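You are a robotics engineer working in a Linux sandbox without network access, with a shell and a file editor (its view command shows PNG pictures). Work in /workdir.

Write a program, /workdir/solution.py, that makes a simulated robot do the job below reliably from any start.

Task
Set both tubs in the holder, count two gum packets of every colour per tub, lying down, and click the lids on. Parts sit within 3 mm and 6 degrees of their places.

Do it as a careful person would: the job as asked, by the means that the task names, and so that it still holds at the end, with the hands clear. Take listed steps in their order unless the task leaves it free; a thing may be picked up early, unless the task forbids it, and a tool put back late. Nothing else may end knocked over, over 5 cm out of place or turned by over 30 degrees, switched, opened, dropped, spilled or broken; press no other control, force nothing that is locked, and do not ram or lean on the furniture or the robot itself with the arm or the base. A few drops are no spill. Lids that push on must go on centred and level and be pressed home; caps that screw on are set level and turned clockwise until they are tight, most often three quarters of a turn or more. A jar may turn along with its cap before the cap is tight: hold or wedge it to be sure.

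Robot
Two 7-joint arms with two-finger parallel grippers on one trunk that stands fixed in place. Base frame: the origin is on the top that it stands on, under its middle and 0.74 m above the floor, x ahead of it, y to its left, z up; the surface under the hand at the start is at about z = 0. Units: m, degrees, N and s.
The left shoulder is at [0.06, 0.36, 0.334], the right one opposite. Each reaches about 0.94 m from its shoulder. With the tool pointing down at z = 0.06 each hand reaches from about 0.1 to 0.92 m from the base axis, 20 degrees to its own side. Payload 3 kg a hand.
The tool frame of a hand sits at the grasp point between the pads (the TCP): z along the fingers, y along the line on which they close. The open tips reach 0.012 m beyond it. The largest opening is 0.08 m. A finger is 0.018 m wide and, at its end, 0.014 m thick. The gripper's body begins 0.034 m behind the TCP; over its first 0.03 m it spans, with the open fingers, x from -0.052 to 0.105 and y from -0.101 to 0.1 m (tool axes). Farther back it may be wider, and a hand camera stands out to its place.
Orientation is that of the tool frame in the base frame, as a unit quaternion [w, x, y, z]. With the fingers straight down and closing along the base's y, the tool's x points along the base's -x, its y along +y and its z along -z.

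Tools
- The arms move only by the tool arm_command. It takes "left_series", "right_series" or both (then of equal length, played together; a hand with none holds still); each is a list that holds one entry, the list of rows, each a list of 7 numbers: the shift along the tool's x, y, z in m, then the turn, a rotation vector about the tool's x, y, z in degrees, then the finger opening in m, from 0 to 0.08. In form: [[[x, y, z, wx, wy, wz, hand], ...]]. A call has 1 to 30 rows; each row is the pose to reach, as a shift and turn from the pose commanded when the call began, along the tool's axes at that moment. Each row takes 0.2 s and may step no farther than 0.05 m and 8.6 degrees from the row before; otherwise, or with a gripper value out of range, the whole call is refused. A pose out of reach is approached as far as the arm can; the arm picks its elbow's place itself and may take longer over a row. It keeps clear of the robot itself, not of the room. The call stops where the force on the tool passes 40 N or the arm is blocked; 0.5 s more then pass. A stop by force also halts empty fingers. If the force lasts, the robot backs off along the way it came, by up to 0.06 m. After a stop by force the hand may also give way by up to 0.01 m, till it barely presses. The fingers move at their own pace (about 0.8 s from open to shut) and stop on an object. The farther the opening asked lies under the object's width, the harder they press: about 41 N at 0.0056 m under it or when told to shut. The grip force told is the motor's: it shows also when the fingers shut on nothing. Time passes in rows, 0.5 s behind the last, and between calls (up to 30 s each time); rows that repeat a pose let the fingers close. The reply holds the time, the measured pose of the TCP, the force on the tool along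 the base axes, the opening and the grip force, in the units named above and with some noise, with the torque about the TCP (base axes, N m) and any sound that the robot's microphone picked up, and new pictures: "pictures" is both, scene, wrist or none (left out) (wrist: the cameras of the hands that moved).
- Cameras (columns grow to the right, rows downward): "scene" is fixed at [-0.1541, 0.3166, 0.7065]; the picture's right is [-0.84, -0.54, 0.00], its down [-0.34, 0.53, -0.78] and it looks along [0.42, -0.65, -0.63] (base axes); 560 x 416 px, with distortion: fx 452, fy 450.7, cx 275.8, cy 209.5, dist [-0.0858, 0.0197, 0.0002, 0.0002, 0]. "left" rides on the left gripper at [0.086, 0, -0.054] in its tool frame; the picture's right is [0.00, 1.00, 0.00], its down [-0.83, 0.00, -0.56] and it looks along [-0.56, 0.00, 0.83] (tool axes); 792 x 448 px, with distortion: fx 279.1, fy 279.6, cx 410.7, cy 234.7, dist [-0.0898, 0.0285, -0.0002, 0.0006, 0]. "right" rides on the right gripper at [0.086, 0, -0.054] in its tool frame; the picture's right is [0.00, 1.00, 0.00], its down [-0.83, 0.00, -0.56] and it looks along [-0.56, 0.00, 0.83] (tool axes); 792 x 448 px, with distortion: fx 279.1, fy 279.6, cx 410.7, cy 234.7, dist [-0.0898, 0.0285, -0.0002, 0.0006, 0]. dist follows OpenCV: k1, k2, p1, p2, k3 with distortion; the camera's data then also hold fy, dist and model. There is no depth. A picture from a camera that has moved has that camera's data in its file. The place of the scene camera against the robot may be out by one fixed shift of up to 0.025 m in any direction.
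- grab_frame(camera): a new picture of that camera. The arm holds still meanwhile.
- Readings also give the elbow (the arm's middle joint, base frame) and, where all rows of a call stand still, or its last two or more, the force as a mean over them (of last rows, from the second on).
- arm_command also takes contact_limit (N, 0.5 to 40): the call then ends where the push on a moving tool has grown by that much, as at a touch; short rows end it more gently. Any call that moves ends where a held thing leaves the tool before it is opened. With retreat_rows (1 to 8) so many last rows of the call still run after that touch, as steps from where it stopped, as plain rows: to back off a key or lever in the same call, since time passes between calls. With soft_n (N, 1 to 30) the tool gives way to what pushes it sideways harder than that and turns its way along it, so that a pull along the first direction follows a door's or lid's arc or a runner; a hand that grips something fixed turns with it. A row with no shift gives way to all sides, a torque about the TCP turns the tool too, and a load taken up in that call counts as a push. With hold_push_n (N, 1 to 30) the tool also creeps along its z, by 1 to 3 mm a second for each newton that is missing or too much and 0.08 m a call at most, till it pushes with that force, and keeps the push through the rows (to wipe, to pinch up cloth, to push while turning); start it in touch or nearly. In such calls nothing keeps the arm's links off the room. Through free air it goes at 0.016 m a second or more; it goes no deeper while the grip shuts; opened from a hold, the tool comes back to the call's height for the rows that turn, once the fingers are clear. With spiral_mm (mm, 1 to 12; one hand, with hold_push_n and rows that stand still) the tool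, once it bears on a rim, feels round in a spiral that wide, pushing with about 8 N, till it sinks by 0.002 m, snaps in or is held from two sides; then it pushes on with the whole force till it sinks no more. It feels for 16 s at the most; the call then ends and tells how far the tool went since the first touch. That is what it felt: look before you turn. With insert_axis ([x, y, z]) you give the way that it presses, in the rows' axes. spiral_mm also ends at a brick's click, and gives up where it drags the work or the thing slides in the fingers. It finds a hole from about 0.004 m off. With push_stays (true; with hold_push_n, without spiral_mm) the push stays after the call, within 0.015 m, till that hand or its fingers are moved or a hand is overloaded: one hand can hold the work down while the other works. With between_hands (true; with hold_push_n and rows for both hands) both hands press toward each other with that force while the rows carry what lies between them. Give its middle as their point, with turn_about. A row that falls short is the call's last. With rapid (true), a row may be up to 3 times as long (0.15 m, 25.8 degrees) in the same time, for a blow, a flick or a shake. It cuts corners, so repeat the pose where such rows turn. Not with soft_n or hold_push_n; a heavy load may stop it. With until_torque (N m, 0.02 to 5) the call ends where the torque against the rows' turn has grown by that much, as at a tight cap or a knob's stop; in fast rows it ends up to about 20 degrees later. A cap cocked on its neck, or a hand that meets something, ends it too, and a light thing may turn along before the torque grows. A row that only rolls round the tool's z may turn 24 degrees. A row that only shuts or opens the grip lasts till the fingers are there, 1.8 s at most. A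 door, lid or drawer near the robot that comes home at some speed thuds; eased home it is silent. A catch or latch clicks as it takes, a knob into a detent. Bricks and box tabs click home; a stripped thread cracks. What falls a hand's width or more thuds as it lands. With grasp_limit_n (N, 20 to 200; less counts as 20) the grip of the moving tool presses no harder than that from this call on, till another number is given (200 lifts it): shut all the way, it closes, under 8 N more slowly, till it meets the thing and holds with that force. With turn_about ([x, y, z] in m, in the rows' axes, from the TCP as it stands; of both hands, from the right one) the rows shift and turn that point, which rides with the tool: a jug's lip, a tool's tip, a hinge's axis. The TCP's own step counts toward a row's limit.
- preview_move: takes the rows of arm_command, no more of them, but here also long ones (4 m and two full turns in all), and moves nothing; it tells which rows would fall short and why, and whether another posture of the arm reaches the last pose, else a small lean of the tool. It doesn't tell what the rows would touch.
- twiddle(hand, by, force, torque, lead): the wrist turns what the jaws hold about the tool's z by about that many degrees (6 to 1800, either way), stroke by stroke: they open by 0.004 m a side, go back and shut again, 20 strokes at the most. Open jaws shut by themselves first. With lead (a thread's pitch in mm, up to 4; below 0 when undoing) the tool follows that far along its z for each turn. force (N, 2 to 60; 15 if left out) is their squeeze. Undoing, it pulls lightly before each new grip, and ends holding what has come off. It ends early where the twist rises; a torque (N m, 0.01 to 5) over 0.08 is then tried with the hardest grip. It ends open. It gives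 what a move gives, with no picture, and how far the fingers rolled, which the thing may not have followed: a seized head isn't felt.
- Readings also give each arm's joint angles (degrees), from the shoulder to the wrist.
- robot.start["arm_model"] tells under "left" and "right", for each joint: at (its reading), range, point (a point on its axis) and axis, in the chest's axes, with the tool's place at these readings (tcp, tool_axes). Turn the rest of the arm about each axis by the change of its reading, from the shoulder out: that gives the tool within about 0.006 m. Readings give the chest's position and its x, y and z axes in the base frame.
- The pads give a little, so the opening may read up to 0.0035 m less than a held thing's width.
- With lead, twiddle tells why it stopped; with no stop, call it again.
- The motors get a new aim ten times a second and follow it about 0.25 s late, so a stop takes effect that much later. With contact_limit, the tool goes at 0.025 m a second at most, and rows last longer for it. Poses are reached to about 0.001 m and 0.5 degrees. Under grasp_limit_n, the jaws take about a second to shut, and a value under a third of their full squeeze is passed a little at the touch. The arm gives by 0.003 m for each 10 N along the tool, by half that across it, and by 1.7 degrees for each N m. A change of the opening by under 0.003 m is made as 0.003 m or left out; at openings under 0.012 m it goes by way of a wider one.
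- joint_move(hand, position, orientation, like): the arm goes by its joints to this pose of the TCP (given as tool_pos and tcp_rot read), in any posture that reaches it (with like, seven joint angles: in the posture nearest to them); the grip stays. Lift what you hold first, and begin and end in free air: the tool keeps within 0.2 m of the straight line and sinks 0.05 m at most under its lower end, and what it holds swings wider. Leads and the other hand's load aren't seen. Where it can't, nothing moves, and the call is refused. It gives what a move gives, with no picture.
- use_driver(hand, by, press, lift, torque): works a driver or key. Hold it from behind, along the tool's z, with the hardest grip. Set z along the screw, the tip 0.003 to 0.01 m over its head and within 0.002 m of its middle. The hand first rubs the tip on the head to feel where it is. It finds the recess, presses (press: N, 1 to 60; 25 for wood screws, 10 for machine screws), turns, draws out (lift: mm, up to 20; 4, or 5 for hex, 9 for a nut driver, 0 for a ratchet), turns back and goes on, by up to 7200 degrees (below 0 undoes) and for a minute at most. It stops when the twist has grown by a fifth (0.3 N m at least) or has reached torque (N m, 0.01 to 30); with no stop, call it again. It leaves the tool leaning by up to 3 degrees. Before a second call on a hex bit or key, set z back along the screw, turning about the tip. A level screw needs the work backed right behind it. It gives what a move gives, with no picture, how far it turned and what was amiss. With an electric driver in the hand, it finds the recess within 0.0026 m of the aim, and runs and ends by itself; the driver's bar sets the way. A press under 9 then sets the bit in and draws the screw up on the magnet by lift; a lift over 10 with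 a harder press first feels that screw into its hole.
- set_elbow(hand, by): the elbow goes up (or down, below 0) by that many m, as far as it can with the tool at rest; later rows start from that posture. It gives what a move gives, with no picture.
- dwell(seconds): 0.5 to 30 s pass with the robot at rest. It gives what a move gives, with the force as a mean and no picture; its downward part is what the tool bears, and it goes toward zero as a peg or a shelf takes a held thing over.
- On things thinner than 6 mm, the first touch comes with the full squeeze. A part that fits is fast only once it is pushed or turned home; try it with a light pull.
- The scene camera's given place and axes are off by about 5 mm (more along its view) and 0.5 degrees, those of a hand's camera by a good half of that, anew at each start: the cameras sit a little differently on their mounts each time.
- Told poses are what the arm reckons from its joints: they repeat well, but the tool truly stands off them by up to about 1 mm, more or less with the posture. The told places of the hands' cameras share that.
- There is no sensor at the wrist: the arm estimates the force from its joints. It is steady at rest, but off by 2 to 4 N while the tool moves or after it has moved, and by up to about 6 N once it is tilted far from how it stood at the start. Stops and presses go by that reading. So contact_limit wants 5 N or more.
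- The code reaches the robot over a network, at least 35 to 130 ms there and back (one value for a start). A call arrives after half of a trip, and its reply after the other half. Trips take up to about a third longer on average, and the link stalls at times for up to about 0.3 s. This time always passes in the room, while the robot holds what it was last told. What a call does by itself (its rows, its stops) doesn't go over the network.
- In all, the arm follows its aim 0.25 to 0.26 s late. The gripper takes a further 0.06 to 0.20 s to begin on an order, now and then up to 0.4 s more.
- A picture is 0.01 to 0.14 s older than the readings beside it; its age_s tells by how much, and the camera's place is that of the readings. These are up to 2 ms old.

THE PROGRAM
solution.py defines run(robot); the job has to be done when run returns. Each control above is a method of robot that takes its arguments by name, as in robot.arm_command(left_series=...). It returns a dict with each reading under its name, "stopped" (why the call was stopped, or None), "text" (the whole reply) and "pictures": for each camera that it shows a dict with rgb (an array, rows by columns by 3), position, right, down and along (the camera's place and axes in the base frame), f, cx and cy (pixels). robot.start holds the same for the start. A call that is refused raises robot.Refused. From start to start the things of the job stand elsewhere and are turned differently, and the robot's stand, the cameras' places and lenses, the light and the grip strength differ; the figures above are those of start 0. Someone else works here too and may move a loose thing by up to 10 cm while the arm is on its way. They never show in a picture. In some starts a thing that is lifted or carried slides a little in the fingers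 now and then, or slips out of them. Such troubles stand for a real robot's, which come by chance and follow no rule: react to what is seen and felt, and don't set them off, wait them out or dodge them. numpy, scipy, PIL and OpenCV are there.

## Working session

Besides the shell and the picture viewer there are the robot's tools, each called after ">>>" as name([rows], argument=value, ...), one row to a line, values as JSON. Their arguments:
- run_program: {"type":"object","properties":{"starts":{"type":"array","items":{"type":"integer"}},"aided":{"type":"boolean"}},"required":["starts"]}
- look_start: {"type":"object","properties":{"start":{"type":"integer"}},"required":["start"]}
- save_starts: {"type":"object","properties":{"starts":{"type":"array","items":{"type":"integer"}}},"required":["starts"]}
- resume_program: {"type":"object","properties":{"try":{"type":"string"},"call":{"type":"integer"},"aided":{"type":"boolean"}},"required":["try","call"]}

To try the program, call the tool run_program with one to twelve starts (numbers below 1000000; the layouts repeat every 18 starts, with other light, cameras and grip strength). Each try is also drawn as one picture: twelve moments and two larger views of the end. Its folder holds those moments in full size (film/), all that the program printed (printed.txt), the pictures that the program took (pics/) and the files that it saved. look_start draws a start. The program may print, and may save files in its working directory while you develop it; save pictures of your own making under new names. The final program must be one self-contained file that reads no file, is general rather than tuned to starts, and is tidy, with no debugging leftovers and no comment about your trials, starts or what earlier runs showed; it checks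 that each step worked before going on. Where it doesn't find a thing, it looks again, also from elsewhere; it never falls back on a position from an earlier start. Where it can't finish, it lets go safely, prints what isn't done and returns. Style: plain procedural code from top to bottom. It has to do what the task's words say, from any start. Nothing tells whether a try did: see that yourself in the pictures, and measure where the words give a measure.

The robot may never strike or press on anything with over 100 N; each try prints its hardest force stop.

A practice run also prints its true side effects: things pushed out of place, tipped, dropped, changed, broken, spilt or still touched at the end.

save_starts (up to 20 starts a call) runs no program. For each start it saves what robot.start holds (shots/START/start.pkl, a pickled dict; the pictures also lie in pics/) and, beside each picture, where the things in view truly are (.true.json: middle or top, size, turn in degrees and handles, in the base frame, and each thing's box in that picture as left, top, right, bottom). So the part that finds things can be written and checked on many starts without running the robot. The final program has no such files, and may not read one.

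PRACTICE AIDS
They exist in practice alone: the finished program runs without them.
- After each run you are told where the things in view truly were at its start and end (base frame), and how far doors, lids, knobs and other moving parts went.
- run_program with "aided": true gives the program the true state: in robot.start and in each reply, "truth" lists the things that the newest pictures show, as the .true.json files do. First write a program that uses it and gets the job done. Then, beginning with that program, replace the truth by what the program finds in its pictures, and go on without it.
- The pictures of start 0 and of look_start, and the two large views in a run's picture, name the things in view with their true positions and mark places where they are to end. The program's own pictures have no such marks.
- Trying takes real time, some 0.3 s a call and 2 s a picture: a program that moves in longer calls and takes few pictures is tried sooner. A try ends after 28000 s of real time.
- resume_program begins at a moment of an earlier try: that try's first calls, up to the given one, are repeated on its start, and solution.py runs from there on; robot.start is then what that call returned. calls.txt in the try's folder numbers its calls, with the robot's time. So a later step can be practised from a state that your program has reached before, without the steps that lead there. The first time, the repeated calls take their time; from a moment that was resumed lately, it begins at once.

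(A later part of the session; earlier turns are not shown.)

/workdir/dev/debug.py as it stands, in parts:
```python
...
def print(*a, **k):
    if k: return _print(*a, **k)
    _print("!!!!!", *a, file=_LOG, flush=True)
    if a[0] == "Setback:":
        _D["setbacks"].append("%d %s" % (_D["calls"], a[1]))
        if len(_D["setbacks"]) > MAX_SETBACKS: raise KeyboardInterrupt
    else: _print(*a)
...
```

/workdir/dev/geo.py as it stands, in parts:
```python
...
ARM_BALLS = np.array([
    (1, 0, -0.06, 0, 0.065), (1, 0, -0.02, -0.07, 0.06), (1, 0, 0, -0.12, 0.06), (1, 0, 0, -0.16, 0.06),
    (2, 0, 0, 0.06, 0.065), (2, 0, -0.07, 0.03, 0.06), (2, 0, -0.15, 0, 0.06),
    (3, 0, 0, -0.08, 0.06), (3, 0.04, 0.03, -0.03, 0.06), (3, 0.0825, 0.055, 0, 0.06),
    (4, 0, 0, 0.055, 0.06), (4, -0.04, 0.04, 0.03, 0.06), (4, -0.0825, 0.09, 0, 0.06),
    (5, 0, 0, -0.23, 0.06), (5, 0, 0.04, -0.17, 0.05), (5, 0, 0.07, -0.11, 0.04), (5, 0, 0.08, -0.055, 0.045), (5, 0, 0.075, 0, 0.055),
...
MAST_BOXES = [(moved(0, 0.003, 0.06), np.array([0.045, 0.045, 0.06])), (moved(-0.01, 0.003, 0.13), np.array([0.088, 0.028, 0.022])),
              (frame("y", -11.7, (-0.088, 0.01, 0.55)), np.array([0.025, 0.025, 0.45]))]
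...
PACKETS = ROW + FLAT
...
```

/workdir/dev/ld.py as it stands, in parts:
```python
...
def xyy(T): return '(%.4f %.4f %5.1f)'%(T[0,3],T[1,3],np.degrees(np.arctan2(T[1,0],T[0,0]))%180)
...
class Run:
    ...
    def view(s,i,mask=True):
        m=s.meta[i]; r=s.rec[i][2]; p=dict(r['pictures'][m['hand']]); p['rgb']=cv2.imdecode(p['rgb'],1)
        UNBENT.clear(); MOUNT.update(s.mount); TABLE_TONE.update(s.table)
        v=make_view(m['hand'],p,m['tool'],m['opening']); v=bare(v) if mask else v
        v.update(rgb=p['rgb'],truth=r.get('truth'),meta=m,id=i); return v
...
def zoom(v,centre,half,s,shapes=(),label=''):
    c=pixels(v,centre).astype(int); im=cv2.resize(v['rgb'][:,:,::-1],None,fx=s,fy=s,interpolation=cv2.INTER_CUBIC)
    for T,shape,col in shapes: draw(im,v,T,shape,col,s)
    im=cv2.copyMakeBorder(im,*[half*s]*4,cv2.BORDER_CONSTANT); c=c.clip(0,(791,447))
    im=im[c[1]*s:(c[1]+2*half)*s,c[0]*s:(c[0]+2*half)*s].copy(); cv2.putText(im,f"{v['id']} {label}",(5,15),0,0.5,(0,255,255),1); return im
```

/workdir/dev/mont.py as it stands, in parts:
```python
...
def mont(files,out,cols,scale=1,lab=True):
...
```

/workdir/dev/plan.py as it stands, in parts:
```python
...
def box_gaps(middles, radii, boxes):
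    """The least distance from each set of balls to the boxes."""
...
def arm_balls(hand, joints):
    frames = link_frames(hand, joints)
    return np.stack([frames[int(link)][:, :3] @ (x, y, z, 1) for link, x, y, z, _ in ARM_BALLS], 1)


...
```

```bash
cd /workdir && dev/lg 022_start181 165 192 200; for s in 182 184 185 186; do echo "#### $s"; grep -E "== DROP|== found|== easing|!!!!!" runs/022_start$s/log.txt | sed -E 's/np.float64//g' | cut -c1-190 | uniq | head -30; done
```

```text
165 t387 snap<views_from l [0.3978, 0.0503, 0.1999] F [-1.5, 0.9, 0.3] op 0.08 [31, -3, 11, 144, 1, 39, 87]   
== made out ('lid', '(0.4120 0.0634 0.0155 y71.6)', 'up', array([-0.02, -0.08, -1.  ]), 0.9, '') 27s
== found lid (0.4120 0.0634 0.0155 y71.6) tilt 175 0.90  54s
===== close_tub
== easing ('lid', '(0.4120 0.0634 0.0155 y71.6)', ('left', (0.012, 180, 240), 0), (7.4), '(0.4553 0.0447 0.0366 y135.0)') 3s
== come_down ('lid', '(0.4120 0.0634 0.0155 y71.6)', ('left', (0.012, 180, 240), 0), (7.4), '(0.4553 0.0447 0.0366 y135.0)')
166 t418 hop<travel joint l [0.3698, 0.1081, 0.1308] F [0.0, 1.1, 1.2] op 0.08 [-27, 9, 57, 146, 22, 47, 71] like-off 3  
167 t420 hop<travel joint l [0.4204, 0.0895, 0.1401] F [1.1, 2.2, 2.0] op 0.08 [-58, 47, 73, 146, 31, 32, 59] like-off 2  
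168 t421 snap<come_down l [0.4205, 0.0896, 0.14] F [1.1, 2.4, 1.9] op 0.08 [-58, 47, 73, 146, 31, 32, 59]   
     refit lid True [0.93] (0.4121 0.0636 0.0155 y71.6) moved 0.2  0.0s
169 t423 come_down<take l [0.4202, 0.088, 0.0484] F [2.0, 3.0, 2.9] op 0.08 [-46, 57, 59, 141, 28, 26, 51]   
170 t424 snap<come_down l [0.4202, 0.088, 0.0486] F [2.1, 2.8, 2.6] op 0.08 [-46, 57, 59, 141, 28, 26, 51]   
     refit lid True [0.94] (0.4126 0.0634 0.0155 y71.7) moved 0.5  0.0s
171 t426 take<shift l [0.4213, 0.0895, 0.0254] F [2.2, 2.8, 3.4] op 0.08 [-44, 60, 55, 139, 28, 25, 50]  STOP r6 touch 
!!!!! Setback: the left hand was held up
172 t427 rise<keep_trying l [0.4209, 0.0904, 0.1497] F [2.3, 3.2, 1.6] op 0.08 [-59, 45, 75, 146, 33, 34, 59]   
===== close_tub
== easing ('lid', '(0.4126 0.0634 0.0155 y71.7)', ('left', (0.012, 180, 195), 0), (0.5), '(0.4500 0.1500 0.0160 y90.0)') 21s
== come_down ('lid', '(0.4126 0.0634 0.0155 y71.7)', ('left', (0.012, 180, 195), 0), (0.5), '(0.4500 0.1500 0.0160 y90.0)')
173 t450 hop<travel joint l [0.491, 0.0893, 0.1904] F [0.3, 0.1, 1.4] op 0.08 [-18, 10, 46, 134, 14, 42, 89] like-off 3  
174 t452 hop<travel joint l [0.4207, 0.0889, 0.1397] F [-0.1, 0.7, 0.1] op 0.08 [-4, 6, 37, 146, 25, 32, 84] like-off 1  
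175 t453 snap<come_down l [0.4209, 0.0889, 0.1398] F [-0.2, 0.6, 0.1] op 0.08 [-4, 6, 37, 146, 25, 32, 84]   
     refit lid True [1.0] (0.4122 0.0636 0.0155 y72.2) moved 0.4  0.0s
176 t454 come_down<take l [0.4208, 0.0901, 0.0489] F [-0.4, 1.0, 2.9] op 0.08 [1, 23, 31, 145, 18, 17, 85]   
177 t455 snap<come_down l [0.4206, 0.0902, 0.0485] F [-1.0, 0.8, 2.2] op 0.08 [1, 23, 31, 145, 18, 17, 85]   
     refit lid True [0.91] (0.4125 0.0630 0.0155 y72.0) moved 0.6  0.0s
178 t457 take<shift l [0.4216, 0.0883, 0.0189] F [-0.4, 0.8, 2.9] op 0.08 [5, 28, 27, 143, 16, 13, 86]  STOP r7 touch 
!!!!! Setback: the left hand was held up
179 t459 rise<keep_trying l [0.4213, 0.0884, 0.1506] F [-0.6, 1.1, -0.3] op 0.08 [-1, 4, 35, 146, 26, 34, 84]   
===== close_tub
== easing ('lid', '(0.4125 0.0630 0.0155 y72.0)', ('left', (0.012, 0, 165), 0), (0.7), '(0.4500 0.1500 0.0160 y90.0)') 21s
== come_down ('lid', '(0.4125 0.0630 0.0155 y72.0)', ('left', (0.012, 0, 165), 0), (0.7), '(0.4500 0.1500 0.0160 y90.0)')
180 t485 hop<travel joint l [0.4207, 0.0887, 0.1398] F [-0.1, 1.3, 1.9] op 0.08 [-4, 6, 38, 146, 25, 32, -96] like-off 2  
181 t486 snap<come_down l [0.4206, 0.0887, 0.1398] F [-0.1, 1.3, 2.1] op 0.08 [-4, 6, 38, 146, 25, 32, -96]   
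     refit lid True [0.82] (0.4111 0.0623 0.0155 y71.4) moved 1.5  0.0s
182 t487 come_down<take l [0.4199, 0.0873, 0.049] F [-0.3, 0.0, 1.4] op 0.08 [2, 23, 31, 144, 18, 17, -95]   
183 t488 snap<come_down l [0.42, 0.0878, 0.0487] F [-0.7, -0.3, 0.7] op 0.08 [2, 23, 31, 144, 18, 17, -95]   
     refit lid True [0.48] (0.4111 0.0615 0.0155 y71.5) moved 0.8  0.0s
184 t490 take<shift l [0.4197, 0.0876, 0.0187] F [-0.1, 1.0, 3.0] op 0.08 [4, 28, 28, 143, 16, 13, -94]  STOP r7 touch 
!!!!! Setback: the left hand was held up
185 t492 rise<keep_trying l [0.4201, 0.087, 0.1506] F [-0.8, 0.7, 0.5] op 0.08 [-3, 4, 37, 146, 26, 34, -96]   
===== close_tub
== easing ('lid', '(0.4111 0.0615 0.0155 y71.5)', ('right', (0.012, 180, 240), 0), (4.8), '(0.4553 0.0447 0.0366 y135.0)') 2s
== come_down ('lid', '(0.4111 0.0615 0.0155 y71.5)', ('right', (0.012, 180, 240), 0), (4.8), '(0.4553 0.0447 0.0366 y135.0)')
186 t497 hop<travel joint l [0.4836, 0.6088, 0.194] F [0.0, 0.2, 1.5] op 0.08 [-70, 4, 37, 138, 15, 41, -54] like-off 7  
187 t500 hop<travel joint l [-0.0224, 0.8787, 0.2411] F [-1.5, 0.7, 1.5] op 0.08 [-145, 4, 44, 130, 4, 47, -11] like-off 6  
188 t503 hop<travel joint r [0.3997, -0.7561, 0.3627] F [-0.5, -1.1, 0.3] op 0.08 [-70, -6, 20, 120, 2, 66, -12] like-off 1  
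189 t506 hop<travel joint r [0.5352, -0.3598, 0.5026] F [0.5, -0.6, 0.2] op 0.08 [0, -15, 0, 110, 0, 85, -14] like-off 0  
190 t509 hop<travel joint r [0.4193, 0.0873, 0.1403] F [0.5, -4.3, -1.7] op 0.08 [52, 64, 8, 50, -18, 126, -16] like-off 0  
191 t510 snap<come_down r [0.4195, 0.0873, 0.1398] F [0.1, -3.8, -1.7] op 0.08 [52, 64, 8, 50, -18, 126, -16]   
     refit lid True [0.95] (0.4094 0.0646 0.0155 y71.6) moved 3.5  0.0s
192 t511 come_down<take r [0.4179, 0.09, 0.0487] F [-0.9, -4.3, -1.2] op 0.08 [54, 77, 7, 41, -18, 123, -16]   
#### 182
== DROP lid back 0.092
!!!!! Setback: the lid is not in the left hand
== found lid (0.4009 0.1573 0.0000 y78.9) tilt 0 0.96  60s
== DROP lid back 0.000
!!!!! Setback: the lid is not in the left hand
== found lid (0.3202 0.0212 0.0684 y89.8) tilt 1 0.94  19s
!!!!! Both tubs are filled and closed.
#### 184
== easing ('tub', '(0.5878 0.2561 0.0000 y27.6)', ('left', (0.026, 270, 0, 0, 0.0375, 0), 0), (2.0), '(0.5500 0.2500 0.0000 y135.0)') 1s
== found tub (0.5526 0.2481 0.0000 y134.3) tilt 0 0.69 err[0.6 0.1 0.0 mm -0.7 deg tilt 0] 27s
== DROP lid back 0.030
!!!!! Setback: the lid is not in the right hand
== found lid (0.4079 0.0235 0.0000 y104.2) tilt 0 0.89  55s
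== easing ('lid', '(0.4079 0.0235 0.0000 y104.2)', ('right', (0.02, 80, 0, 0, 0.015, 0.0), 0), (1.2), '(0.4409 0.0235 0.0000 y144.2)') 6s
!!!!! Both tubs are filled and closed.
#### 185
== DROP lid back 0.083
!!!!! Setback: the lid is not in the right hand
== found lid (0.3449 -0.0926 0.0000 y90.5) tilt 0 0.75  49s
== easing ('lid', '(0.3449 -0.0926 0.0000 y90.5)', ('right', (0.02, 80, 0, 0, 0, 0.0), 0), (0.2), '(0.3614 -0.1211 0.0000 y108.5)') 6s
== easing ('lid', '(0.3507 -0.1081 0.0000 y98.8)', ('right', (0.02, 60, 0, 0, 0, 0.0), 0), (0.2), '(0.3507 -0.1411 0.0000 y98.8)') 3s
== easing ('lid', '(0.3480 -0.1158 0.0000 y99.4)', ('right', (0.02, 60, 0, 0, 0, 0.0), 0), (0.2), '(0.3480 -0.1488 0.0000 y99.4)') 4s
== easing ('lid', '(0.3469 -0.1230 0.0000 y99.0)', ('right', (0.02, 80, 0, 0, 0, 0.0), 0), (0.2), '(0.3469 -0.1560 0.0000 y99.0)') 4s
== easing ('lid', '(0.3474 -0.1229 0.0000 y99.2)', ('right', (0.02, 80, 0, 0, 0, 0.0), 0), (0.2), '(0.3474 -0.1559 0.0000 y99.2)') 4s
!!!!! Setback: no lid can be reached
== easing ('lid', '(0.3470 -0.1290 0.0000 y99.3)', ('right', (0.02, 80, 0, 0, 0, 0.0), 0), (0.2), '(0.3635 -0.1576 0.0000 y99.3)') 4s
== DROP lid back 0.091
!!!!! Setback: the lid is not in the right hand
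== found lid (0.4163 -0.0559 0.0000 y89.2) tilt 0 0.94  50s
== easing ('lid', '(0.4163 -0.0559 0.0000 y89.2)', ('right', (0.02, 260, 15, 0, 0, 0.0), 0), (2.0), '(0.3998 -0.0274 0.0000 y129.2)') 8s
== easing ('lid', '(0.1432 0.0528 0.0000 y94.0)', ('right', (0.02, 80, 15, 0, -0.015, 0.0), 0), (3.1), '(0.1717 0.0693 0.0000 y94.0)') 3s
!!!!! Both tubs are filled and closed.
#### 186
!!!!! Setback: a tub has been moved
== DROP lid back 0.023
!!!!! Setback: the lid is not in the left hand
== found lid (0.3321 -0.2425 0.0736 y92.0) tilt 1 0.92  27s
== DROP lid back 0.121
!!!!! Setback: the lid is not in the left hand
== found lid (0.3751 -0.1337 0.0000 y103.5) tilt 0 0.95  55s
== DROP lid back 0.000
!!!!! Setback: the lid is not in the right hand
== found lid (0.3329 -0.3778 0.0735 y103.4) tilt 3 0.83  17s
== DROP lid back 0.000
!!!!! Setback: the lid is not in the left hand
== found lid (0.3206 -0.3810 0.0690 y88.9) tilt 2 0.88  40s
!!!!! Both tubs are filled and closed.
```

```bash
cd /workdir && cat dev/ld.py | head -60; grep -nE "== DROP|== found|come_down \(|!!!!!|  lids|lid hold" runs/022_start183/log.txt | sed -E 's/np.float64//g' | cut -c1-200 | tail -32 | head -24
```

```text
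import sys,warnings,time,os; sys.path.insert(0,'/workdir/dev')
from u import load,proj,ray,ortho,survey,truth,shots,show,mont,pickle,glob,json
for f in ('head','geo','kin1','see','plan','job'):
    if os.path.exists(f'/workdir/dev/{f}.py'): exec(compile(open(f'/workdir/dev/{f}.py').read(),f'/workdir/dev/{f}.py','exec'))
np.set_printoptions(precision=3,suppress=True,linewidth=170)
def sviews(i):
    out=[]
    for h,p,pos,q,j in pickle.load(open(glob.glob(f'/workdir/runs/00[45]_start{i}/log.pkl')[0],'rb')):
        T=moved(*pos); T[:3,:3]=Rotation.from_quat([*q[1:],q[0]]).as_matrix(); v=make_view(h,p,T,0.08); v['rgb']=p['rgb']; out.append(v)
    for h in HANDS: calibrate(h,out)
    return [without_hand(v) for v in out]
def xyy(T): return '(%.4f %.4f %5.1f)'%(T[0,3],T[1,3],np.degrees(np.arctan2(T[1,0],T[0,0]))%180)
def pic(v):
    im=v['rgb'][:,:,::-1].copy(); im[np.isnan(v['tone'][...,0])]//=2; return im
def draw(im,v,T,shape,col=(0,255,0),s=1):
    P=apply(T,shape); h=cv2.convexHull(bearings(v,P).astype(np.float32),returnPoints=False)[:,0]
    Q=np.concatenate([np.linspace(P[i],P[j],10) for i,j in zip(h,np.roll(h,-1))])
    cv2.polylines(im,[(((pixels(v,Q)+.5)*s-.5)*8).astype(np.int32)],True,col,1,cv2.LINE_AA,3)
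def stream(f):
    with open(f,'rb') as h:
        while True:
            try: yield pickle.load(h)
            except EOFError: return
class Run:
    def __init__(s,name):
        s.dir=glob.glob(f'/workdir/runs/{name}')[0]; s.rec=list(stream(s.dir+'/rec.pkl')); s.meta={m['id']:m for m in stream(s.dir+'/views.pkl')}
        last=s.meta[max(s.meta)]; s.mount,s.table=last['mount'],last['table']
    def view(s,i,mask=True):
        m=s.meta[i]; r=s.rec[i][2]; p=dict(r['pictures'][m['hand']]); p['rgb']=cv2.imdecode(p['rgb'],1)
        UNBENT.clear(); MOUNT.update(s.mount); TABLE_TONE.update(s.table)
        v=make_view(m['hand'],p,m['tool'],m['opening']); v=bare(v) if mask else v
        v.update(rgb=p['rgb'],truth=r.get('truth'),meta=m,id=i); return v
    def ids(s,*who): return [i for i,m in s.meta.items() if all(w in m['who'] for w in who)]
    def show(s,ids,out='v/a.png',cols=3,scale=0.7,crop=None,things=False):
        ims=[]
        for i in ids:
            v=s.view(i); im=v['rgb'][:,:,::-1].copy()
            if crop: x0,y0,x1,y1=crop
            else: x0,y0,x1,y1=0,0,792,448
            im=cv2.resize(im,None,fx=scale,fy=scale,interpolation=cv2.INTER_CUBIC if scale>1 else cv2.INTER_AREA)
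            if things:
                L=v['meta']['load']
                for t in v['meta']['things']+([{'kind':L['kind'],'pose':v['tool']@L['hold']}] if L else []):
                    if t['pose'] is not None and apart(t['pose'],v['tool'])<0.25: draw(im,v,t['pose'],MODELS[t['kind']]['outlines'][0][0],s=scale)
            im=im[int(y0*scale):int(y1*scale),int(x0*scale):int(x1*scale)].copy()
            cv2.putText(im,str(i),(5,15),0,0.5,(0,255,255),1); ims.append(im)
        mont(ims,out,cols)
def tpose(t):
    if 'packet' in t['name']: return frame('z',t['yaw'],(*t['centre'][:2],t['centre'][2]-0.0105))
    return frame('z',t['yaw'],(*t['centre'][:2],t['centre'][2]-0.033))
def zoom(v,centre,half,s,shapes=(),label=''):
    c=pixels(v,centre).astype(int); im=cv2.resize(v['rgb'][:,:,::-1],None,fx=s,fy=s,interpolation=cv2.INTER_CUBIC)
    for T,shape,col in shapes: draw(im,v,T,shape,col,s)
    im=cv2.copyMakeBorder(im,*[half*s]*4,cv2.BORDER_CONSTANT); c=c.clip(0,(791,447))
    im=im[c[1]*s:(c[1]+2*half)*s,c[0]*s:(c[0]+2*half)*s].copy(); cv2.putText(im,f"{v['id']} {label}",(5,15),0,0.5,(0,255,255),1); return im
105:== come_down ('tub', '(0.0580 0.1533 0.0000 y62.0)', ('right', (0.08, 180, 0, 0, 0, 0.0), 0), (5.4), 'None')
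127:== come_down ('tub', '(0.2007 -0.3515 0.0000 y167.2)', ('left', (0.08, 180, -10, 0, 0.01, 0.0), 0), (7.3), 'None')
162:== come_down ('lid', '(0.4057 0.1122 0.0000 y65.0)', ('left', (0.02, 120, 0, 0, 0, 0.0), 0), (0.2), '(0.4342 0.1287 0.0000 y65.0)')
177:== come_down ('lid', '(0.4342 0.1299 0.0000 y64.9)', ('left', (0.08, 0, 10, 0, 0.01, 0.0), 0), (5.9), 'None')
190:== DROP lid back 0.044
194:!!!!! Setback: the lid is not in the left hand
219:== found lid (0.4212 0.0803 0.0152 y105.5) tilt 178 0.89  56s
223:== come_down ('lid', '(0.6313 0.3199 0.0000 y50.4)', ('left', (0.02, 240, 0, 0, 0, 0.0), 0), (0.0), '(0.6313 0.3529 0.0000 y50.4)')
239:== come_down ('lid', '(0.6321 0.3533 0.0000 y50.2)', ('left', (0.08, 0, 10, 0, 0.01, 0.0), 0), (5.7), 'None')
254:== DROP lid back 0.000
258:!!!!! Setback: the lid is not in the left hand
272:== found lid (0.3248 0.0177 0.0701 y92.0) tilt 8 0.87  23s
274:== come_down ('lid', '(0.3248 0.0177 0.0701 y92.0)', ('left', (0.08, 180, 0, 0, 0, 0.0), 0), (1.5), 'None')
287:== DROP lid back 0.000
291:!!!!! Setback: the lid is not in the left hand
305:== found lid (0.3198 0.1212 0.0688 y90.8) tilt 2 0.75  17s
312:     lids [('tub', [0.32, 0.123, 0.041], 90.0, 0)]
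315:!!!!! Setback: no lid can be reached
318:!!!!! Setback: no lid can be reached
321:!!!!! Setback: no lid can be reached
324:!!!!! Setback: no lid can be reached
327:!!!!! Setback: no lid can be reached
330:!!!!! Setback: no lid can be reached
333:!!!!! Setback: no lid can be reached
```

```bash
cd /workdir && dev/lg 022_start183 196 226 170 | grep -v "hop<"; python3 - <<'E'
exec(open('dev/ld.py').read())
R=Run('022_start183'); print(list(R.meta)[-32:])
R2=Run('022_start181')
ims=[]
for i in (168,170): v=R2.view(i); ims.append(zoom(v,np.array([0.412,0.0634,0.01]),100,2))
ids=[i for i in R.meta if 195<i<216]
for i in ids[:7]:
    v=R.view(i); ims.append(zoom(v,np.array([0.32,0.02,0.07]),100,2))
mont(ims,'v/a.png',3)
E
```

```text
197 t454 snap<views_from l [0.3344, 0.0206, 0.1996] F [0.3, 0.2, 0.3] op 0.08 [35, -7, 17, 148, 3, 38, -86]   
== made out ('lid', '(0.3248 0.0177 0.0701 y92.0)', 'up', array([ 0.01, -0.13,  0.99]), 0.87, '') 23s
== found lid (0.3248 0.0177 0.0701 y92.0) tilt 8 0.87  23s
===== close_tub
== come_down ('lid', '(0.3248 0.0177 0.0701 y92.0)', ('left', (0.08, 180, 0, 0, 0, 0.0), 0), (1.5), 'None')
199 t480 snap<come_down l [0.3222, 0.0178, 0.1601] F [1.8, 0.2, 0.3] op 0.08 [40, -3, 14, 153, -13, 26, -23]   
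     refit lid True [0.86] (0.3241 0.0175 0.0701 y92.5) moved 0.7  0.0s
200 t481 come_down<take l [0.3209, 0.0165, 0.1236] F [1.4, 0.3, 2.1] op 0.08 [39, 4, 13, 152, -21, 21, -16]   
201 t482 snap<come_down l [0.3208, 0.0166, 0.1238] F [1.4, 0.3, 2.1] op 0.08 [39, 4, 13, 152, -21, 21, -16]   
     refit lid True [0.87] (0.3238 0.0177 0.0701 y92.4) moved 0.3  0.0s
202 t484 take<fetch l [0.322, 0.0179, 0.0901] F [1.3, 0.0, 0.4] op 0.08 [45, 10, 5, 151, -27, 16, -11]   
203 t486 shut<take l [0.3216, 0.0179, 0.0903] F [1.1, 0.0, 0.4] op 0.0578 [45, 10, 6, 151, -27, 16, -12]   
204 t487 take<fetch l [0.3217, 0.018, 0.1016] F [0.8, -0.8, -0.8] op 0.0578 [44, 8, 7, 152, -24, 18, -14]   
205 t488 rise<take l [0.3214, 0.018, 0.1402] F [0.2, 0.2, -1.2] op 0.0578 [44, 1, 9, 153, -17, 24, -20]   
207 t491 bring_over<put_lid l [0.3194, 0.1215, 0.135] F [-0.3, 0.0, -0.1] op 0.0578 [33, -9, 10, 165, 4, 24, -49]   
== DROP lid back 0.000
208 t492 bring_over<put_lid l [0.3194, 0.1215, 0.135] F [-0.3, 0.0, 0.0] op 0.0658 [33, -9, 10, 165, 4, 24, -49]   
209 t494 bring_over<put_lid l [0.3194, 0.1215, 0.1349] F [-0.4, 0.0, -0.1] op 0.0 [33, -9, 10, 165, 4, 24, -49]   
     lies []
!!!!! Setback: the lid is not in the left hand
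210 t495 rise<keep_trying l [0.3189, 0.1213, 0.1501] F [-0.1, 0.5, -0.6] op 0.0 [34, -12, 10, 165, 4, 28, -49]   
===== find_again
212 t500 snap<views_from l [0.3396, 0.1218, 0.2001] F [-0.2, 0.7, -0.6] op 0.08 [31, -19, 10, 161, 6, 38, -143]   
214 t506 snap<views_from l [0.2995, 0.121, 0.1999] F [1.1, -0.6, -1.0] op 0.08 [32, -25, 15, 165, 10, 39, 38]   
216 t510 snap<views_from l [0.3193, 0.141, 0.1997] F [-0.1, -0.3, -1.2] op 0.08 [33, -24, 8, 165, 5, 38, -54]   
218 t513 snap<views_from l [0.3336, 0.1353, 0.2001] F [0.6, 1.6, -0.8] op 0.08 [32, -21, 8, 163, 5, 38, -99]   
220 t520 snap<views_from l [0.3195, 0.1012, 0.1997] F [1.1, 0.9, 0.3] op 0.08 [-4, -28, 53, 159, 33, 44, 111]   
== made out ('lid', '(0.3198 0.1212 0.0688 y90.8)', 'up', array([ 0.01, -0.04,  1.  ]), 0.75, '') 17s
== found lid (0.3198 0.1212 0.0688 y90.8) tilt 2 0.75  17s
===== close_tub
222 t542 press_lid<close_tub l [0.3184, 0.1215, 0.114] F [0.6, -0.4, -0.1] op 0.0 [34, -5, 9, 166, -3, 18, -43]   
223 t545 press_lid<close_tub l [0.3193, 0.1203, 0.0971] F [-0.7, 0.6, 3.0] op 0.0 [33, 0, 9, 165, -6, 14, -41]  STOP r11 touch ap'}
224 t546 rise<close_tub l [0.3186, 0.1215, 0.1495] F [-0.2, -0.5, -1.4] op 0.0 [35, -12, 9, 166, 0, 26, -46]   
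225 t548 snap<close_tub l [0.3186, 0.1215, 0.1493] F [-0.2, -0.5, -1.4] op 0.0798 [35, -12, 9, 166, 0, 26, -46]   
     lids [('tub', [0.32, 0.123, 0.041], 90.0, 0)]
===== close_tub
== easing None 50s
!!!!! Setback: no lid can be reached
===== close_tub
== easing None 44s
!!!!! Setback: no lid can be reached
===== close_tub
== easing None 43s
!!!!! Setback: no lid can be reached
===== close_tub
== easing None 49s
!!!!! Setback: no lid can be reached
===== close_tub
== easing None 49s
!!!!! Setback: no lid can be reached
===== close_tub
== easing None 49s
!!!!! Setback: no lid can be reached
===== close_tub
== easing None 45s
!!!!! Setback: no lid can be reached
===== tidy_rack
===== tidy_rack
226 t579 let_go<come_clear r [-0.0222, -0.8786, 0.2408] F [0.8, 1.5, -0.1] op 0.0795 [-147, 4, 47, 130, 4, 47, -11]   
[120, 127, 129, 131, 142, 144, 146, 148, 150, 152, 154, 156, 158, 160, 163, 165, 172, 175, 177, 189, 191, 193, 195, 197, 199, 201, 212, 214, 216, 218, 220, 225]
```

View /workdir/v/a.png

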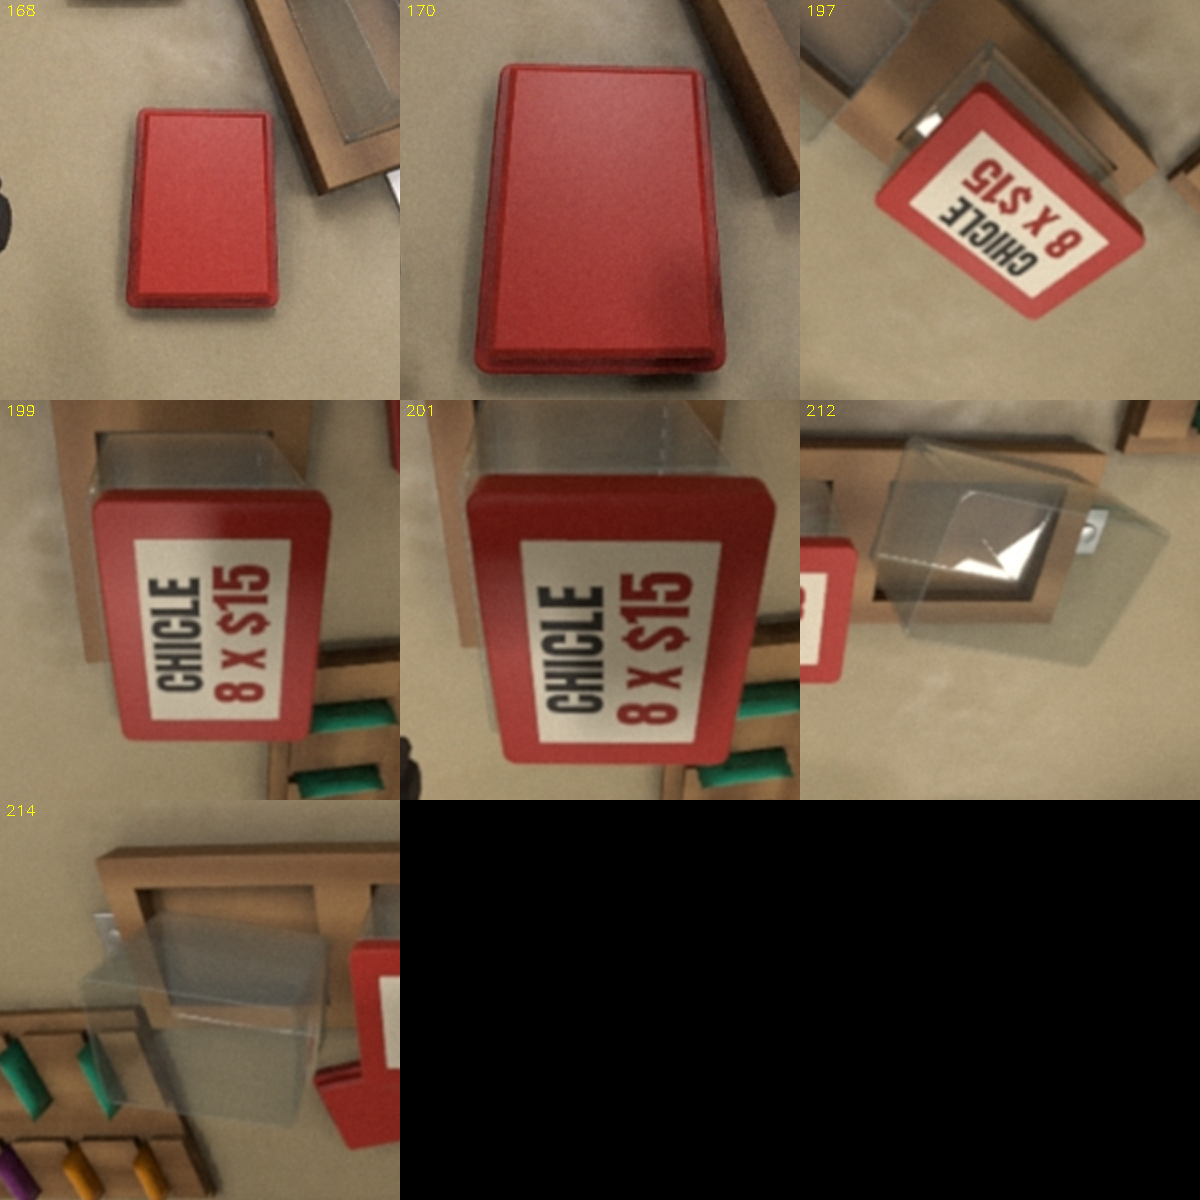

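```bash
cd /workdir && dev/lg 022_start185 126 184 190 | grep -E "shift|touch_down|refit|easing" | head -60
```

```text
== easing ('lid', '(0.3449 -0.0926 0.0000 y90.5)', ('right', (0.02, 80, 0, 0, 0, 0.0), 0), (0.2), '(0.3614 -0.1211 0.0000 y108.5)') 6s
     refit lid True [0.76] (0.3453 -0.0926 0.0000 y90.0) moved 0.4  0.0s
132 t311 come_down<shift r [0.3447, -0.0923, 0.0626] F [0.3, 1.8, 0.9] op 0.0201 [44, 11, 0, 157, 1, 12, -128]   
     refit lid True [0.68] (0.3452 -0.0925 0.0000 y90.1) moved 0.1  0.0s
134 t314 touch_down<shift r [0.3456, -0.0923, 0.0395] F [-0.7, 1.7, 0.9] op 0.0201 [43, 16, 0, 156, -3, 8, -124]   
135 t316 touch_down<shift r [0.346, -0.0917, 0.0289] F [0.3, 1.2, 2.7] op 0.0201 [42, 18, 1, 155, -3, 7, -125]  STOP r8 touch 
136 t316 touch_down<shift r [0.3462, -0.0922, 0.0284] F [0.3, -0.4, 8.0] op 0.0201 [41, 18, 2, 155, -2, 7, -125]   
137 t321 shift<fetch r [0.3605, -0.122, 0.0273] F [-0.4, 1.6, 3.8] op 0.0201 [32, 18, 3, 156, -11, 6, -142]   
138 t321 shift<fetch r [0.3605, -0.122, 0.0273] F [-0.3, 1.6, 3.7] op 0.0201 [32, 18, 3, 156, -11, 6, -142]   
139 t323 rise<shift r [0.3608, -0.1224, 0.1401] F [0.9, 2.0, 0.4] op 0.0201 [26, -5, 13, 159, 3, 26, -152]   
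140 t324 snap<shift r [0.361, -0.1224, 0.14] F [0.8, 1.9, 0.5] op 0.0201 [26, -5, 13, 159, 3, 26, -152]   
     refit lid True [0.38, 0.86, 0.1, 0.26, 0.86] (0.3507 -0.1081 0.0000 y98.8) moved 17.0  0.3s
== easing ('lid', '(0.3507 -0.1081 0.0000 y98.8)', ('right', (0.02, 60, 0, 0, 0, 0.0), 0), (0.2), '(0.3507 -0.1411 0.0000 y98.8)') 3s
     refit lid True [0.79] (0.3497 -0.1081 0.0000 y98.8) moved 1.0  0.0s
143 t332 come_down<shift r [0.3497, -0.1075, 0.0624] F [-0.1, 0.7, 2.0] op 0.0201 [33, 11, 6, 158, -4, 12, -115]   
     refit lid True [0.58] (0.3499 -0.1082 0.0000 y98.8) moved 0.2  0.0s
145 t335 touch_down<shift r [0.3496, -0.1086, 0.0393] F [-1.1, 1.0, 1.6] op 0.0201 [38, 16, 2, 157, -5, 7, -114]   
146 t337 touch_down<shift r [0.3506, -0.1083, 0.029] F [0.1, 0.4, 3.3] op 0.0201 [38, 18, 2, 156, -5, 6, -114]  STOP r9 touch 
147 t338 touch_down<shift r [0.3504, -0.1084, 0.0283] F [-0.7, -0.1, 8.9] op 0.0201 [37, 18, 3, 156, -5, 6, -114]   
148 t342 shift<fetch r [0.3495, -0.141, 0.0274] F [-0.2, 1.1, 3.3] op 0.0201 [34, 17, 1, 160, -7, 3, -116]   
149 t343 shift<fetch r [0.3495, -0.141, 0.0274] F [-0.3, 1.1, 3.2] op 0.0201 [34, 17, 1, 160, -7, 3, -116]   
150 t344 rise<shift r [0.3493, -0.1414, 0.1405] F [-0.1, 0.6, 0.6] op 0.0201 [30, -8, 8, 163, 2, 26, -123]   
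151 t345 snap<shift r [0.3496, -0.1411, 0.1402] F [-0.2, 0.4, 0.8] op 0.0201 [30, -8, 7, 163, 2, 26, -123]   
     refit lid True [0.23, 0.84, 0.14, 0.84] (0.3480 -0.1158 0.0000 y99.4) moved 25.2  0.2s
== easing ('lid', '(0.3480 -0.1158 0.0000 y99.4)', ('right', (0.02, 60, 0, 0, 0, 0.0), 0), (0.2), '(0.3480 -0.1488 0.0000 y99.4)') 4s
     refit lid True [0.81] (0.3479 -0.1162 0.0000 y99.5) moved 0.4  0.0s
154 t353 come_down<shift r [0.348, -0.1156, 0.0625] F [-0.1, 1.7, 0.8] op 0.0201 [35, 10, 5, 159, -3, 10, -117]   
     refit lid True [0.57] (0.3487 -0.1158 0.0000 y99.7) moved 1.0  0.0s
156 t355 touch_down<shift r [0.3482, -0.1159, 0.0391] F [-0.1, 2.0, 1.3] op 0.0201 [37, 15, 2, 158, -6, 8, -115]   
157 t358 touch_down<shift r [0.349, -0.115, 0.0288] F [-0.3, 1.3, 3.5] op 0.0201 [37, 18, 2, 157, -6, 6, -115]  STOP r8 touch 
158 t358 touch_down<shift r [0.3487, -0.1151, 0.0282] F [-0.9, 0.4, 7.7] op 0.0201 [36, 18, 3, 157, -6, 6, -115]   
159 t363 shift<fetch r [0.3478, -0.1491, 0.0274] F [0.0, 1.3, 4.1] op 0.0201 [32, 16, 2, 161, -8, 3, -118]   
160 t363 shift<fetch r [0.3478, -0.1491, 0.0274] F [-0.1, 1.3, 4.3] op 0.0201 [32, 16, 2, 161, -8, 3, -118]   
161 t365 rise<shift r [0.3469, -0.1496, 0.1397] F [0.2, 0.6, 0.0] op 0.0201 [27, -10, 10, 164, 4, 25, -126]   
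162 t366 snap<shift r [0.3466, -0.1497, 0.1395] F [-0.1, 0.7, -0.1] op 0.0201 [27, -10, 10, 164, 4, 25, -126]   
     refit lid True [0.25, 0.85, 0.14, 0.85] (0.3469 -0.1230 0.0000 y99.0) moved 26.0  0.2s
== easing ('lid', '(0.3469 -0.1230 0.0000 y99.0)', ('right', (0.02, 80, 0, 0, 0, 0.0), 0), (0.2), '(0.3469 -0.1560 0.0000 y99.0)') 4s
     refit lid True [0.84] (0.3480 -0.1231 0.0000 y99.4) moved 1.1  0.0s
165 t374 come_down<shift r [0.3481, -0.1229, 0.0623] F [-1.0, 1.7, 0.7] op 0.0201 [30, 10, 7, 160, -7, 11, -135]   
     refit lid True [0.71] (0.3480 -0.1227 0.0000 y99.3) moved 0.4  0.0s
167 t376 touch_down<shift r [0.3484, -0.1228, 0.0401] F [0.1, 2.7, 0.1] op 0.0201 [33, 15, 4, 159, -10, 7, -132]   
168 t378 touch_down<shift r [0.3489, -0.1221, 0.031] F [-0.1, 0.5, 2.3] op 0.0201 [33, 17, 4, 158, -11, 5, -132]  STOP r8 touch 
169 t379 touch_down<shift r [0.3488, -0.1221, 0.03] F [1.3, 0.9, 7.0] op 0.0201 [32, 17, 5, 158, -10, 5, -132]   
170 t383 shift<fetch r [0.3466, -0.1563, 0.0282] F [1.4, 2.0, 0.9] op 0.0201 [30, 16, 2, 162, -13, 2, -134]   
171 t384 shift<fetch r [0.3466, -0.1561, 0.0283] F [1.5, 2.1, 0.8] op 0.0201 [30, 16, 2, 162, -13, 2, -134]   
172 t386 rise<shift r [0.3456, -0.1564, 0.1398] F [-0.5, 1.8, 0.7] op 0.0201 [23, -11, 14, 165, 6, 25, -148]   
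173 t387 snap<shift r [0.3457, -0.1562, 0.1395] F [-0.5, 1.9, 0.7] op 0.0201 [23, -10, 14, 165, 6, 25, -147]   
     refit lid True [0.23, 0.74, 0.09, 0.25, 0.73] (0.3474 -0.1229 0.0000 y99.2) moved 33.2  0.2s
== easing ('lid', '(0.3474 -0.1229 0.0000 y99.2)', ('right', (0.02, 80, 0, 0, 0, 0.0), 0), (0.2), '(0.3474 -0.1559 0.0000 y99.2)') 4s
     refit lid True [0.82] (0.3477 -0.1231 0.0000 y100.1) moved 0.4  0.0s
176 t394 come_down<shift r [0.3469, -0.1234, 0.0618] F [-0.5, 0.7, 1.0] op 0.0201 [32, 10, 6, 160, -5, 11, -137]   
     refit lid True [0.69] (0.3477 -0.1226 0.0000 y99.3) moved 0.5  0.0s
178 t397 touch_down<shift r [0.3482, -0.1221, 0.0399] F [-0.5, 1.2, 0.0] op 0.0201 [34, 15, 4, 159, -8, 7, -134]   
179 t399 touch_down<shift r [0.3482, -0.1222, 0.0302] F [0.2, -0.3, 2.3] op 0.0201 [34, 17, 4, 158, -8, 6, -134]  STOP r8 touch 
180 t400 touch_down<shift r [0.3483, -0.1221, 0.0297] F [-0.3, -1.8, 6.3] op 0.0201 [33, 17, 4, 158, -8, 5, -134]   
181 t404 shift<fetch r [0.3464, -0.1554, 0.0275] F [-0.3, 0.6, 0.6] op 0.0201 [31, 16, 2, 162, -10, 2, -136]   
182 t405 shift<fetch r [0.3464, -0.1553, 0.0275] F [-0.2, 0.7, 0.6] op 0.0201 [31, 16, 2, 162, -10, 2, -136]   
183 t406 rise<shift r [0.3458, -0.1559, 0.1396] F [0.2, 0.4, 0.7] op 0.0201 [24, -10, 12, 165, 5, 25, -147]   
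184 t407 snap<shift r [0.346, -0.1557, 0.1393] F [0.1, 0.5, 0.9] op 0.0201 [24, -10, 12, 165, 5, 25, -147]   
     refit lid True [0.28, 0.8, 0.1, 0.22, 0.8] (0.3470 -0.1290 0.0000 y99.3) moved 26.3  0.3s
```

```bash
cd /workdir && python3 - <<'E'
exec(open('dev/ld.py').read())
R=Run('022_start191')
m=R.meta[max(i for i in R.meta if i<182)]
for t in m['things']:
    if t['kind'] not in PACKETS and t['pose'] is not None: print(t['kind'],xyy(t['pose']),t['pose'][2])
print([(xyy(b[0]),b[1]) for b in m['fixed']])
for q in ([92, 63, -45, 102, -6, -30, -130],[91, 70, -47, 88, -10, -23, -122],[92, 74, -51, 86, -11, -24, -116]):
    B=arm_balls('left',np.array(q,float))[0]
    print(np.c_[B,ARM_BALLS[:,4]][10:23].round(3))
E
dev/lg 022_start191 178 186 330
```

```text
card (0.6108 -0.0476   0.7) [0. 0. 1. 0.]
card (0.6055 0.8115   0.1) [0. 0. 1. 0.]
rack (0.2983 -0.3206  83.1) [0. 0. 1. 0.]
rack (0.2199 0.2056  81.6) [0. 0. 1. 0.]
holder (0.3197 -0.0296  89.9) [0. 0. 1. 0.]
lid (0.4907 0.3850  19.0) [0. 0. 1. 0.]
lid (0.4378 -0.0525 145.3) [0. 0. 1. 0.]
tub (0.4473 -0.1586 169.2) [-0.999  0.032  0.007  0.038]
tub (0.3305 -0.0818  89.2) [ 0.016 -0.897  0.443  0.032]
[('(0.4240 0.6145  90.0)', array([0.031, 0.026, 0.08 ])), ('(0.4210 0.4900  90.0)', array([0.032, 0.023, 0.08 ])), ('(0.4194 1.0167  22.6)', array([0.039, 0.055, 0.08 ])), ('(0.3805 0.9985   0.0)', array([0.016, 0.016, 0.08 ])), ('(0.2890 0.5650  90.0)', array([0.137, 0.032, 0.08 ])), ('(0.2875 1.0330  90.0)', array([0.122, 0.033, 0.08 ])), ('(0.3283 0.8130  46.3)', array([0.055, 0.069, 0.08 ])), ('(1.0493 0.0000   0.0)', array([0.3, 2. , 1. ]))]
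[[ 0.068  0.034  0.391  0.06 ]
 [ 0.118 -0.003  0.391  0.06 ]
 [ 0.179 -0.041  0.387  0.06 ]
 [ 0.223 -0.051  0.342  0.06 ]
 [ 0.293 -0.053  0.326  0.05 ]
 [ 0.356 -0.056  0.303  0.04 ]
 [ 0.401 -0.062  0.27   0.045]
 [ 0.435 -0.072  0.228  0.055]
 [ 0.381 -0.086  0.178  0.055]
 [ 0.367 -0.121  0.204  0.05 ]
 [ 0.332 -0.132  0.246  0.05 ]
 [ 0.366 -0.166  0.219  0.05 ]
 [ 0.399 -0.2    0.191  0.047]]
[[ 0.077  0.03   0.351  0.06 ]
 [ 0.122 -0.013  0.358  0.06 ]
 [ 0.177 -0.059  0.363  0.06 ]
 [ 0.223 -0.077  0.322  0.06 ]
 [ 0.294 -0.091  0.314  0.05 ]
 [ 0.357 -0.105  0.299  0.04 ]
 [ 0.404 -0.12   0.272  0.045]
 [ 0.44  -0.135  0.233  0.055]
 [ 0.39  -0.141  0.178  0.055]
 [ 0.371 -0.176  0.199  0.05 ]
 [ 0.331 -0.187  0.236  0.05 ]
 [ 0.364 -0.222  0.209  0.05 ]
 [ 0.398 -0.256  0.183  0.047]]
[[ 0.078  0.029  0.33   0.06 ]
 [ 0.121 -0.014  0.338  0.06 ]
 [ 0.175 -0.062  0.345  0.06 ]
 [ 0.224 -0.079  0.307  0.06 ]
 [ 0.294 -0.095  0.304  0.05 ]
 [ 0.358 -0.111  0.293  0.04 ]
 [ 0.407 -0.125  0.269  0.045]
 [ 0.446 -0.14   0.233  0.055]
 [ 0.4   -0.141  0.173  0.055]
 [ 0.378 -0.175  0.191  0.05 ]
 [ 0.334 -0.186  0.224  0.05 ]
 [ 0.368 -0.221  0.198  0.05 ]
 [ 0.402 -0.256  0.173  0.047]]
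178 t502 take<shift l [0.4467, -0.2122, 0.0771] F [0.6, 0.7, -0.7] op 0.058 [50, 64, 20, 55, -32, 91, -198]   
179 t504 rise<take l [0.4468, -0.2121, 0.1392] F [0.8, -0.7, 0.1] op 0.058 [50, 59, 21, 55, -31, 95, -200]   
===== set_down left
180 t508 hop<travel joint l [0.4811, -0.2813, 0.3002] F [-2.9, 2.4, -1.9] op 0.058 [89, 36, -37, 109, 1, -16, -157] like-off 7  
181 t509 hop<travel joint l [0.4812, -0.2813, 0.1396] F [-2.7, 1.7, -1.5] op 0.058 [92, 61, -45, 103, -8, -29, -131] like-off 1  
182 t510 set_down<shift l [0.4839, -0.2802, 0.1273] F [-2.1, 2.7, -1.1] op 0.058 [92, 63, -45, 102, -6, -30, -130]  STOP r2 the arm was blocked (forearm on something outside); the commanded pose is now th {'the left forearm leant on something, up ': '', 'stops so far': '1'}
!!!!! Setback: the left hand was held up
183 t511 rise<keep_trying l [0.4833, -0.2801, 0.1491] F [-1.8, 1.9, -0.2] op 0.058 [92, 60, -46, 103, -8, -29, -130]   {'the left forearm leant on something, up ': '', 'stops so far': '1'}
===== set_down left
184 t513 hop<travel joint l [0.4815, -0.3301, 0.14] F [-1.8, 2.3, -0.7] op 0.058 [91, 66, -46, 92, -12, -22, -123] like-off 2  {'stops so far': '1'}
185 t514 set_down<unload l [0.4846, -0.3317, 0.1111] F [-2.1, 2.4, -0.9] op 0.058 [91, 70, -47, 88, -10, -23, -122]  STOP r2 the arm was blocked (forearm on something outside); the commanded pose is now th {'the left forearm leant on something, up ': '', 'stops so far': '2'}
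!!!!! Setback: the left hand was held up
186 t515 rise<keep_trying l [0.4836, -0.3306, 0.1491] F [-2.2, 2.7, -0.8] op 0.058 [91, 65, -47, 92, -14, -22, -122]   {'the left forearm leant on something, up ': '', 'stops so far': '2'}
===== set_down left
```

```bash
cd /workdir && ls runs/022_start191/film | head -20; python3 - <<'E'
exec(open('dev/ld.py').read())
R=Run('022_start191')
print(R.rec[182][2]['text'][:900]); print(R.rec[185][2]['text'][:400])
for q in ([92, 63, -45, 102, -6, -30, -130],[91, 70, -47, 88, -10, -23, -122],[92, 74, -51, 86, -11, -24, -116]):
    B=arm_balls('left',np.array(q,float))[0]
    print(np.c_[B,ARM_BALLS[:,4]][5:11].round(3), box_gaps(B[7:23,None],ARM_BALLS[7:23,4:5],MAST_BOXES).round(3) if 0 else '')
E
```

```text
00_0s.png
01_25s.png
02_60s.png
03_86s.png
04_113s.png
05_141s.png
06_167s.png
07_232s.png
08_342s.png
09_448s.png
10_581s.png
11_694s.png
t: 510.1
left_tool_pos: [0.4839, -0.2802, 0.1273]
left_tcp_rot: [0.192, 0.8, -0.327, 0.466]
left_ft_force: [-2.1, 2.7, -1.1]
left_wrist_torque: [-0.03, -0.12, 0.01]
left_opening: 0.058
left_gripper_force: 25.1
left_joint angles: [92.0, 63.2, -45.3, 101.8, -6.0, -29.7, -130.1]
left_elbow: [0.1079, 0.0501, 0.425]
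right_tool_pos: [-0.0225, -0.8788, 0.2411]
right_tcp_rot: [0.04, 0.72, 0.692, 0.025]
right_ft_force: [0.0, -1.8, -0.4]
right_wrist_torque: [0.34, 0.02, 0.24]
right_opening: 0.0801
right_gripper_force: 0.0
right_joint angles: [-148.5, 4.0, 48.4, 129.8, 3.3, 47.1, -10.2]
right_elbow: [0.0271, -0.453, 0.645]
left joints allow a turn about the tool's z of: [120.0, -310.0]
the left forearm leant on something, up to 36 N
chest position: [0.0001, 0.0001, 0.334]
chest axes: [[1.0, 0.0, 0.0], [0.0, 1.0, 0.0], [0.0, 0.0, 1.0]]
stops so far: 1
stopped in row 2 (left hand): the arm was blocke
t: 513.8
left_tool_pos: [0.4846, -0.3317, 0.1111]
left_tcp_rot: [0.193, 0.798, -0.33, 0.466]
left_ft_force: [-2.1, 2.4, -0.9]
left_wrist_torque: [-0.1, -0.16, 0.1]
left_opening: 0.058
left_gripper_force: 24.6
left_joint angles: [90.7, 70.5, -47.1, 88.4, -9.7, -22.9, -121.8]
left_elbow: [0.117, 0.043, 0.3868]
right_tool_pos: [-0.0225, -0.8788, 0.2411]
right_tcp_rot: [0.04, 0.72, 0.692, 0.025]
right
[[0.088 0.297 0.366 0.06 ]
 [0.055 0.226 0.402 0.06 ]
 [0.053 0.15  0.441 0.06 ]
 [0.1   0.1   0.458 0.06 ]
 [0.147 0.066 0.46  0.06 ]
 [0.068 0.034 0.391 0.06 ]] 
[[0.089 0.294 0.358 0.06 ]
 [0.058 0.219 0.385 0.06 ]
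 [0.056 0.138 0.415 0.06 ]
 [0.105 0.089 0.427 0.06 ]
 [0.153 0.056 0.427 0.06 ]
 [0.077 0.03  0.351 0.06 ]] 
[[0.088 0.292 0.353 0.06 ]
 [0.055 0.216 0.375 0.06 ]
 [0.052 0.133 0.399 0.06 ]
 [0.1   0.083 0.411 0.06 ]
 [0.148 0.05  0.412 0.06 ]
 [0.078 0.029 0.33  0.06 ]] 
```

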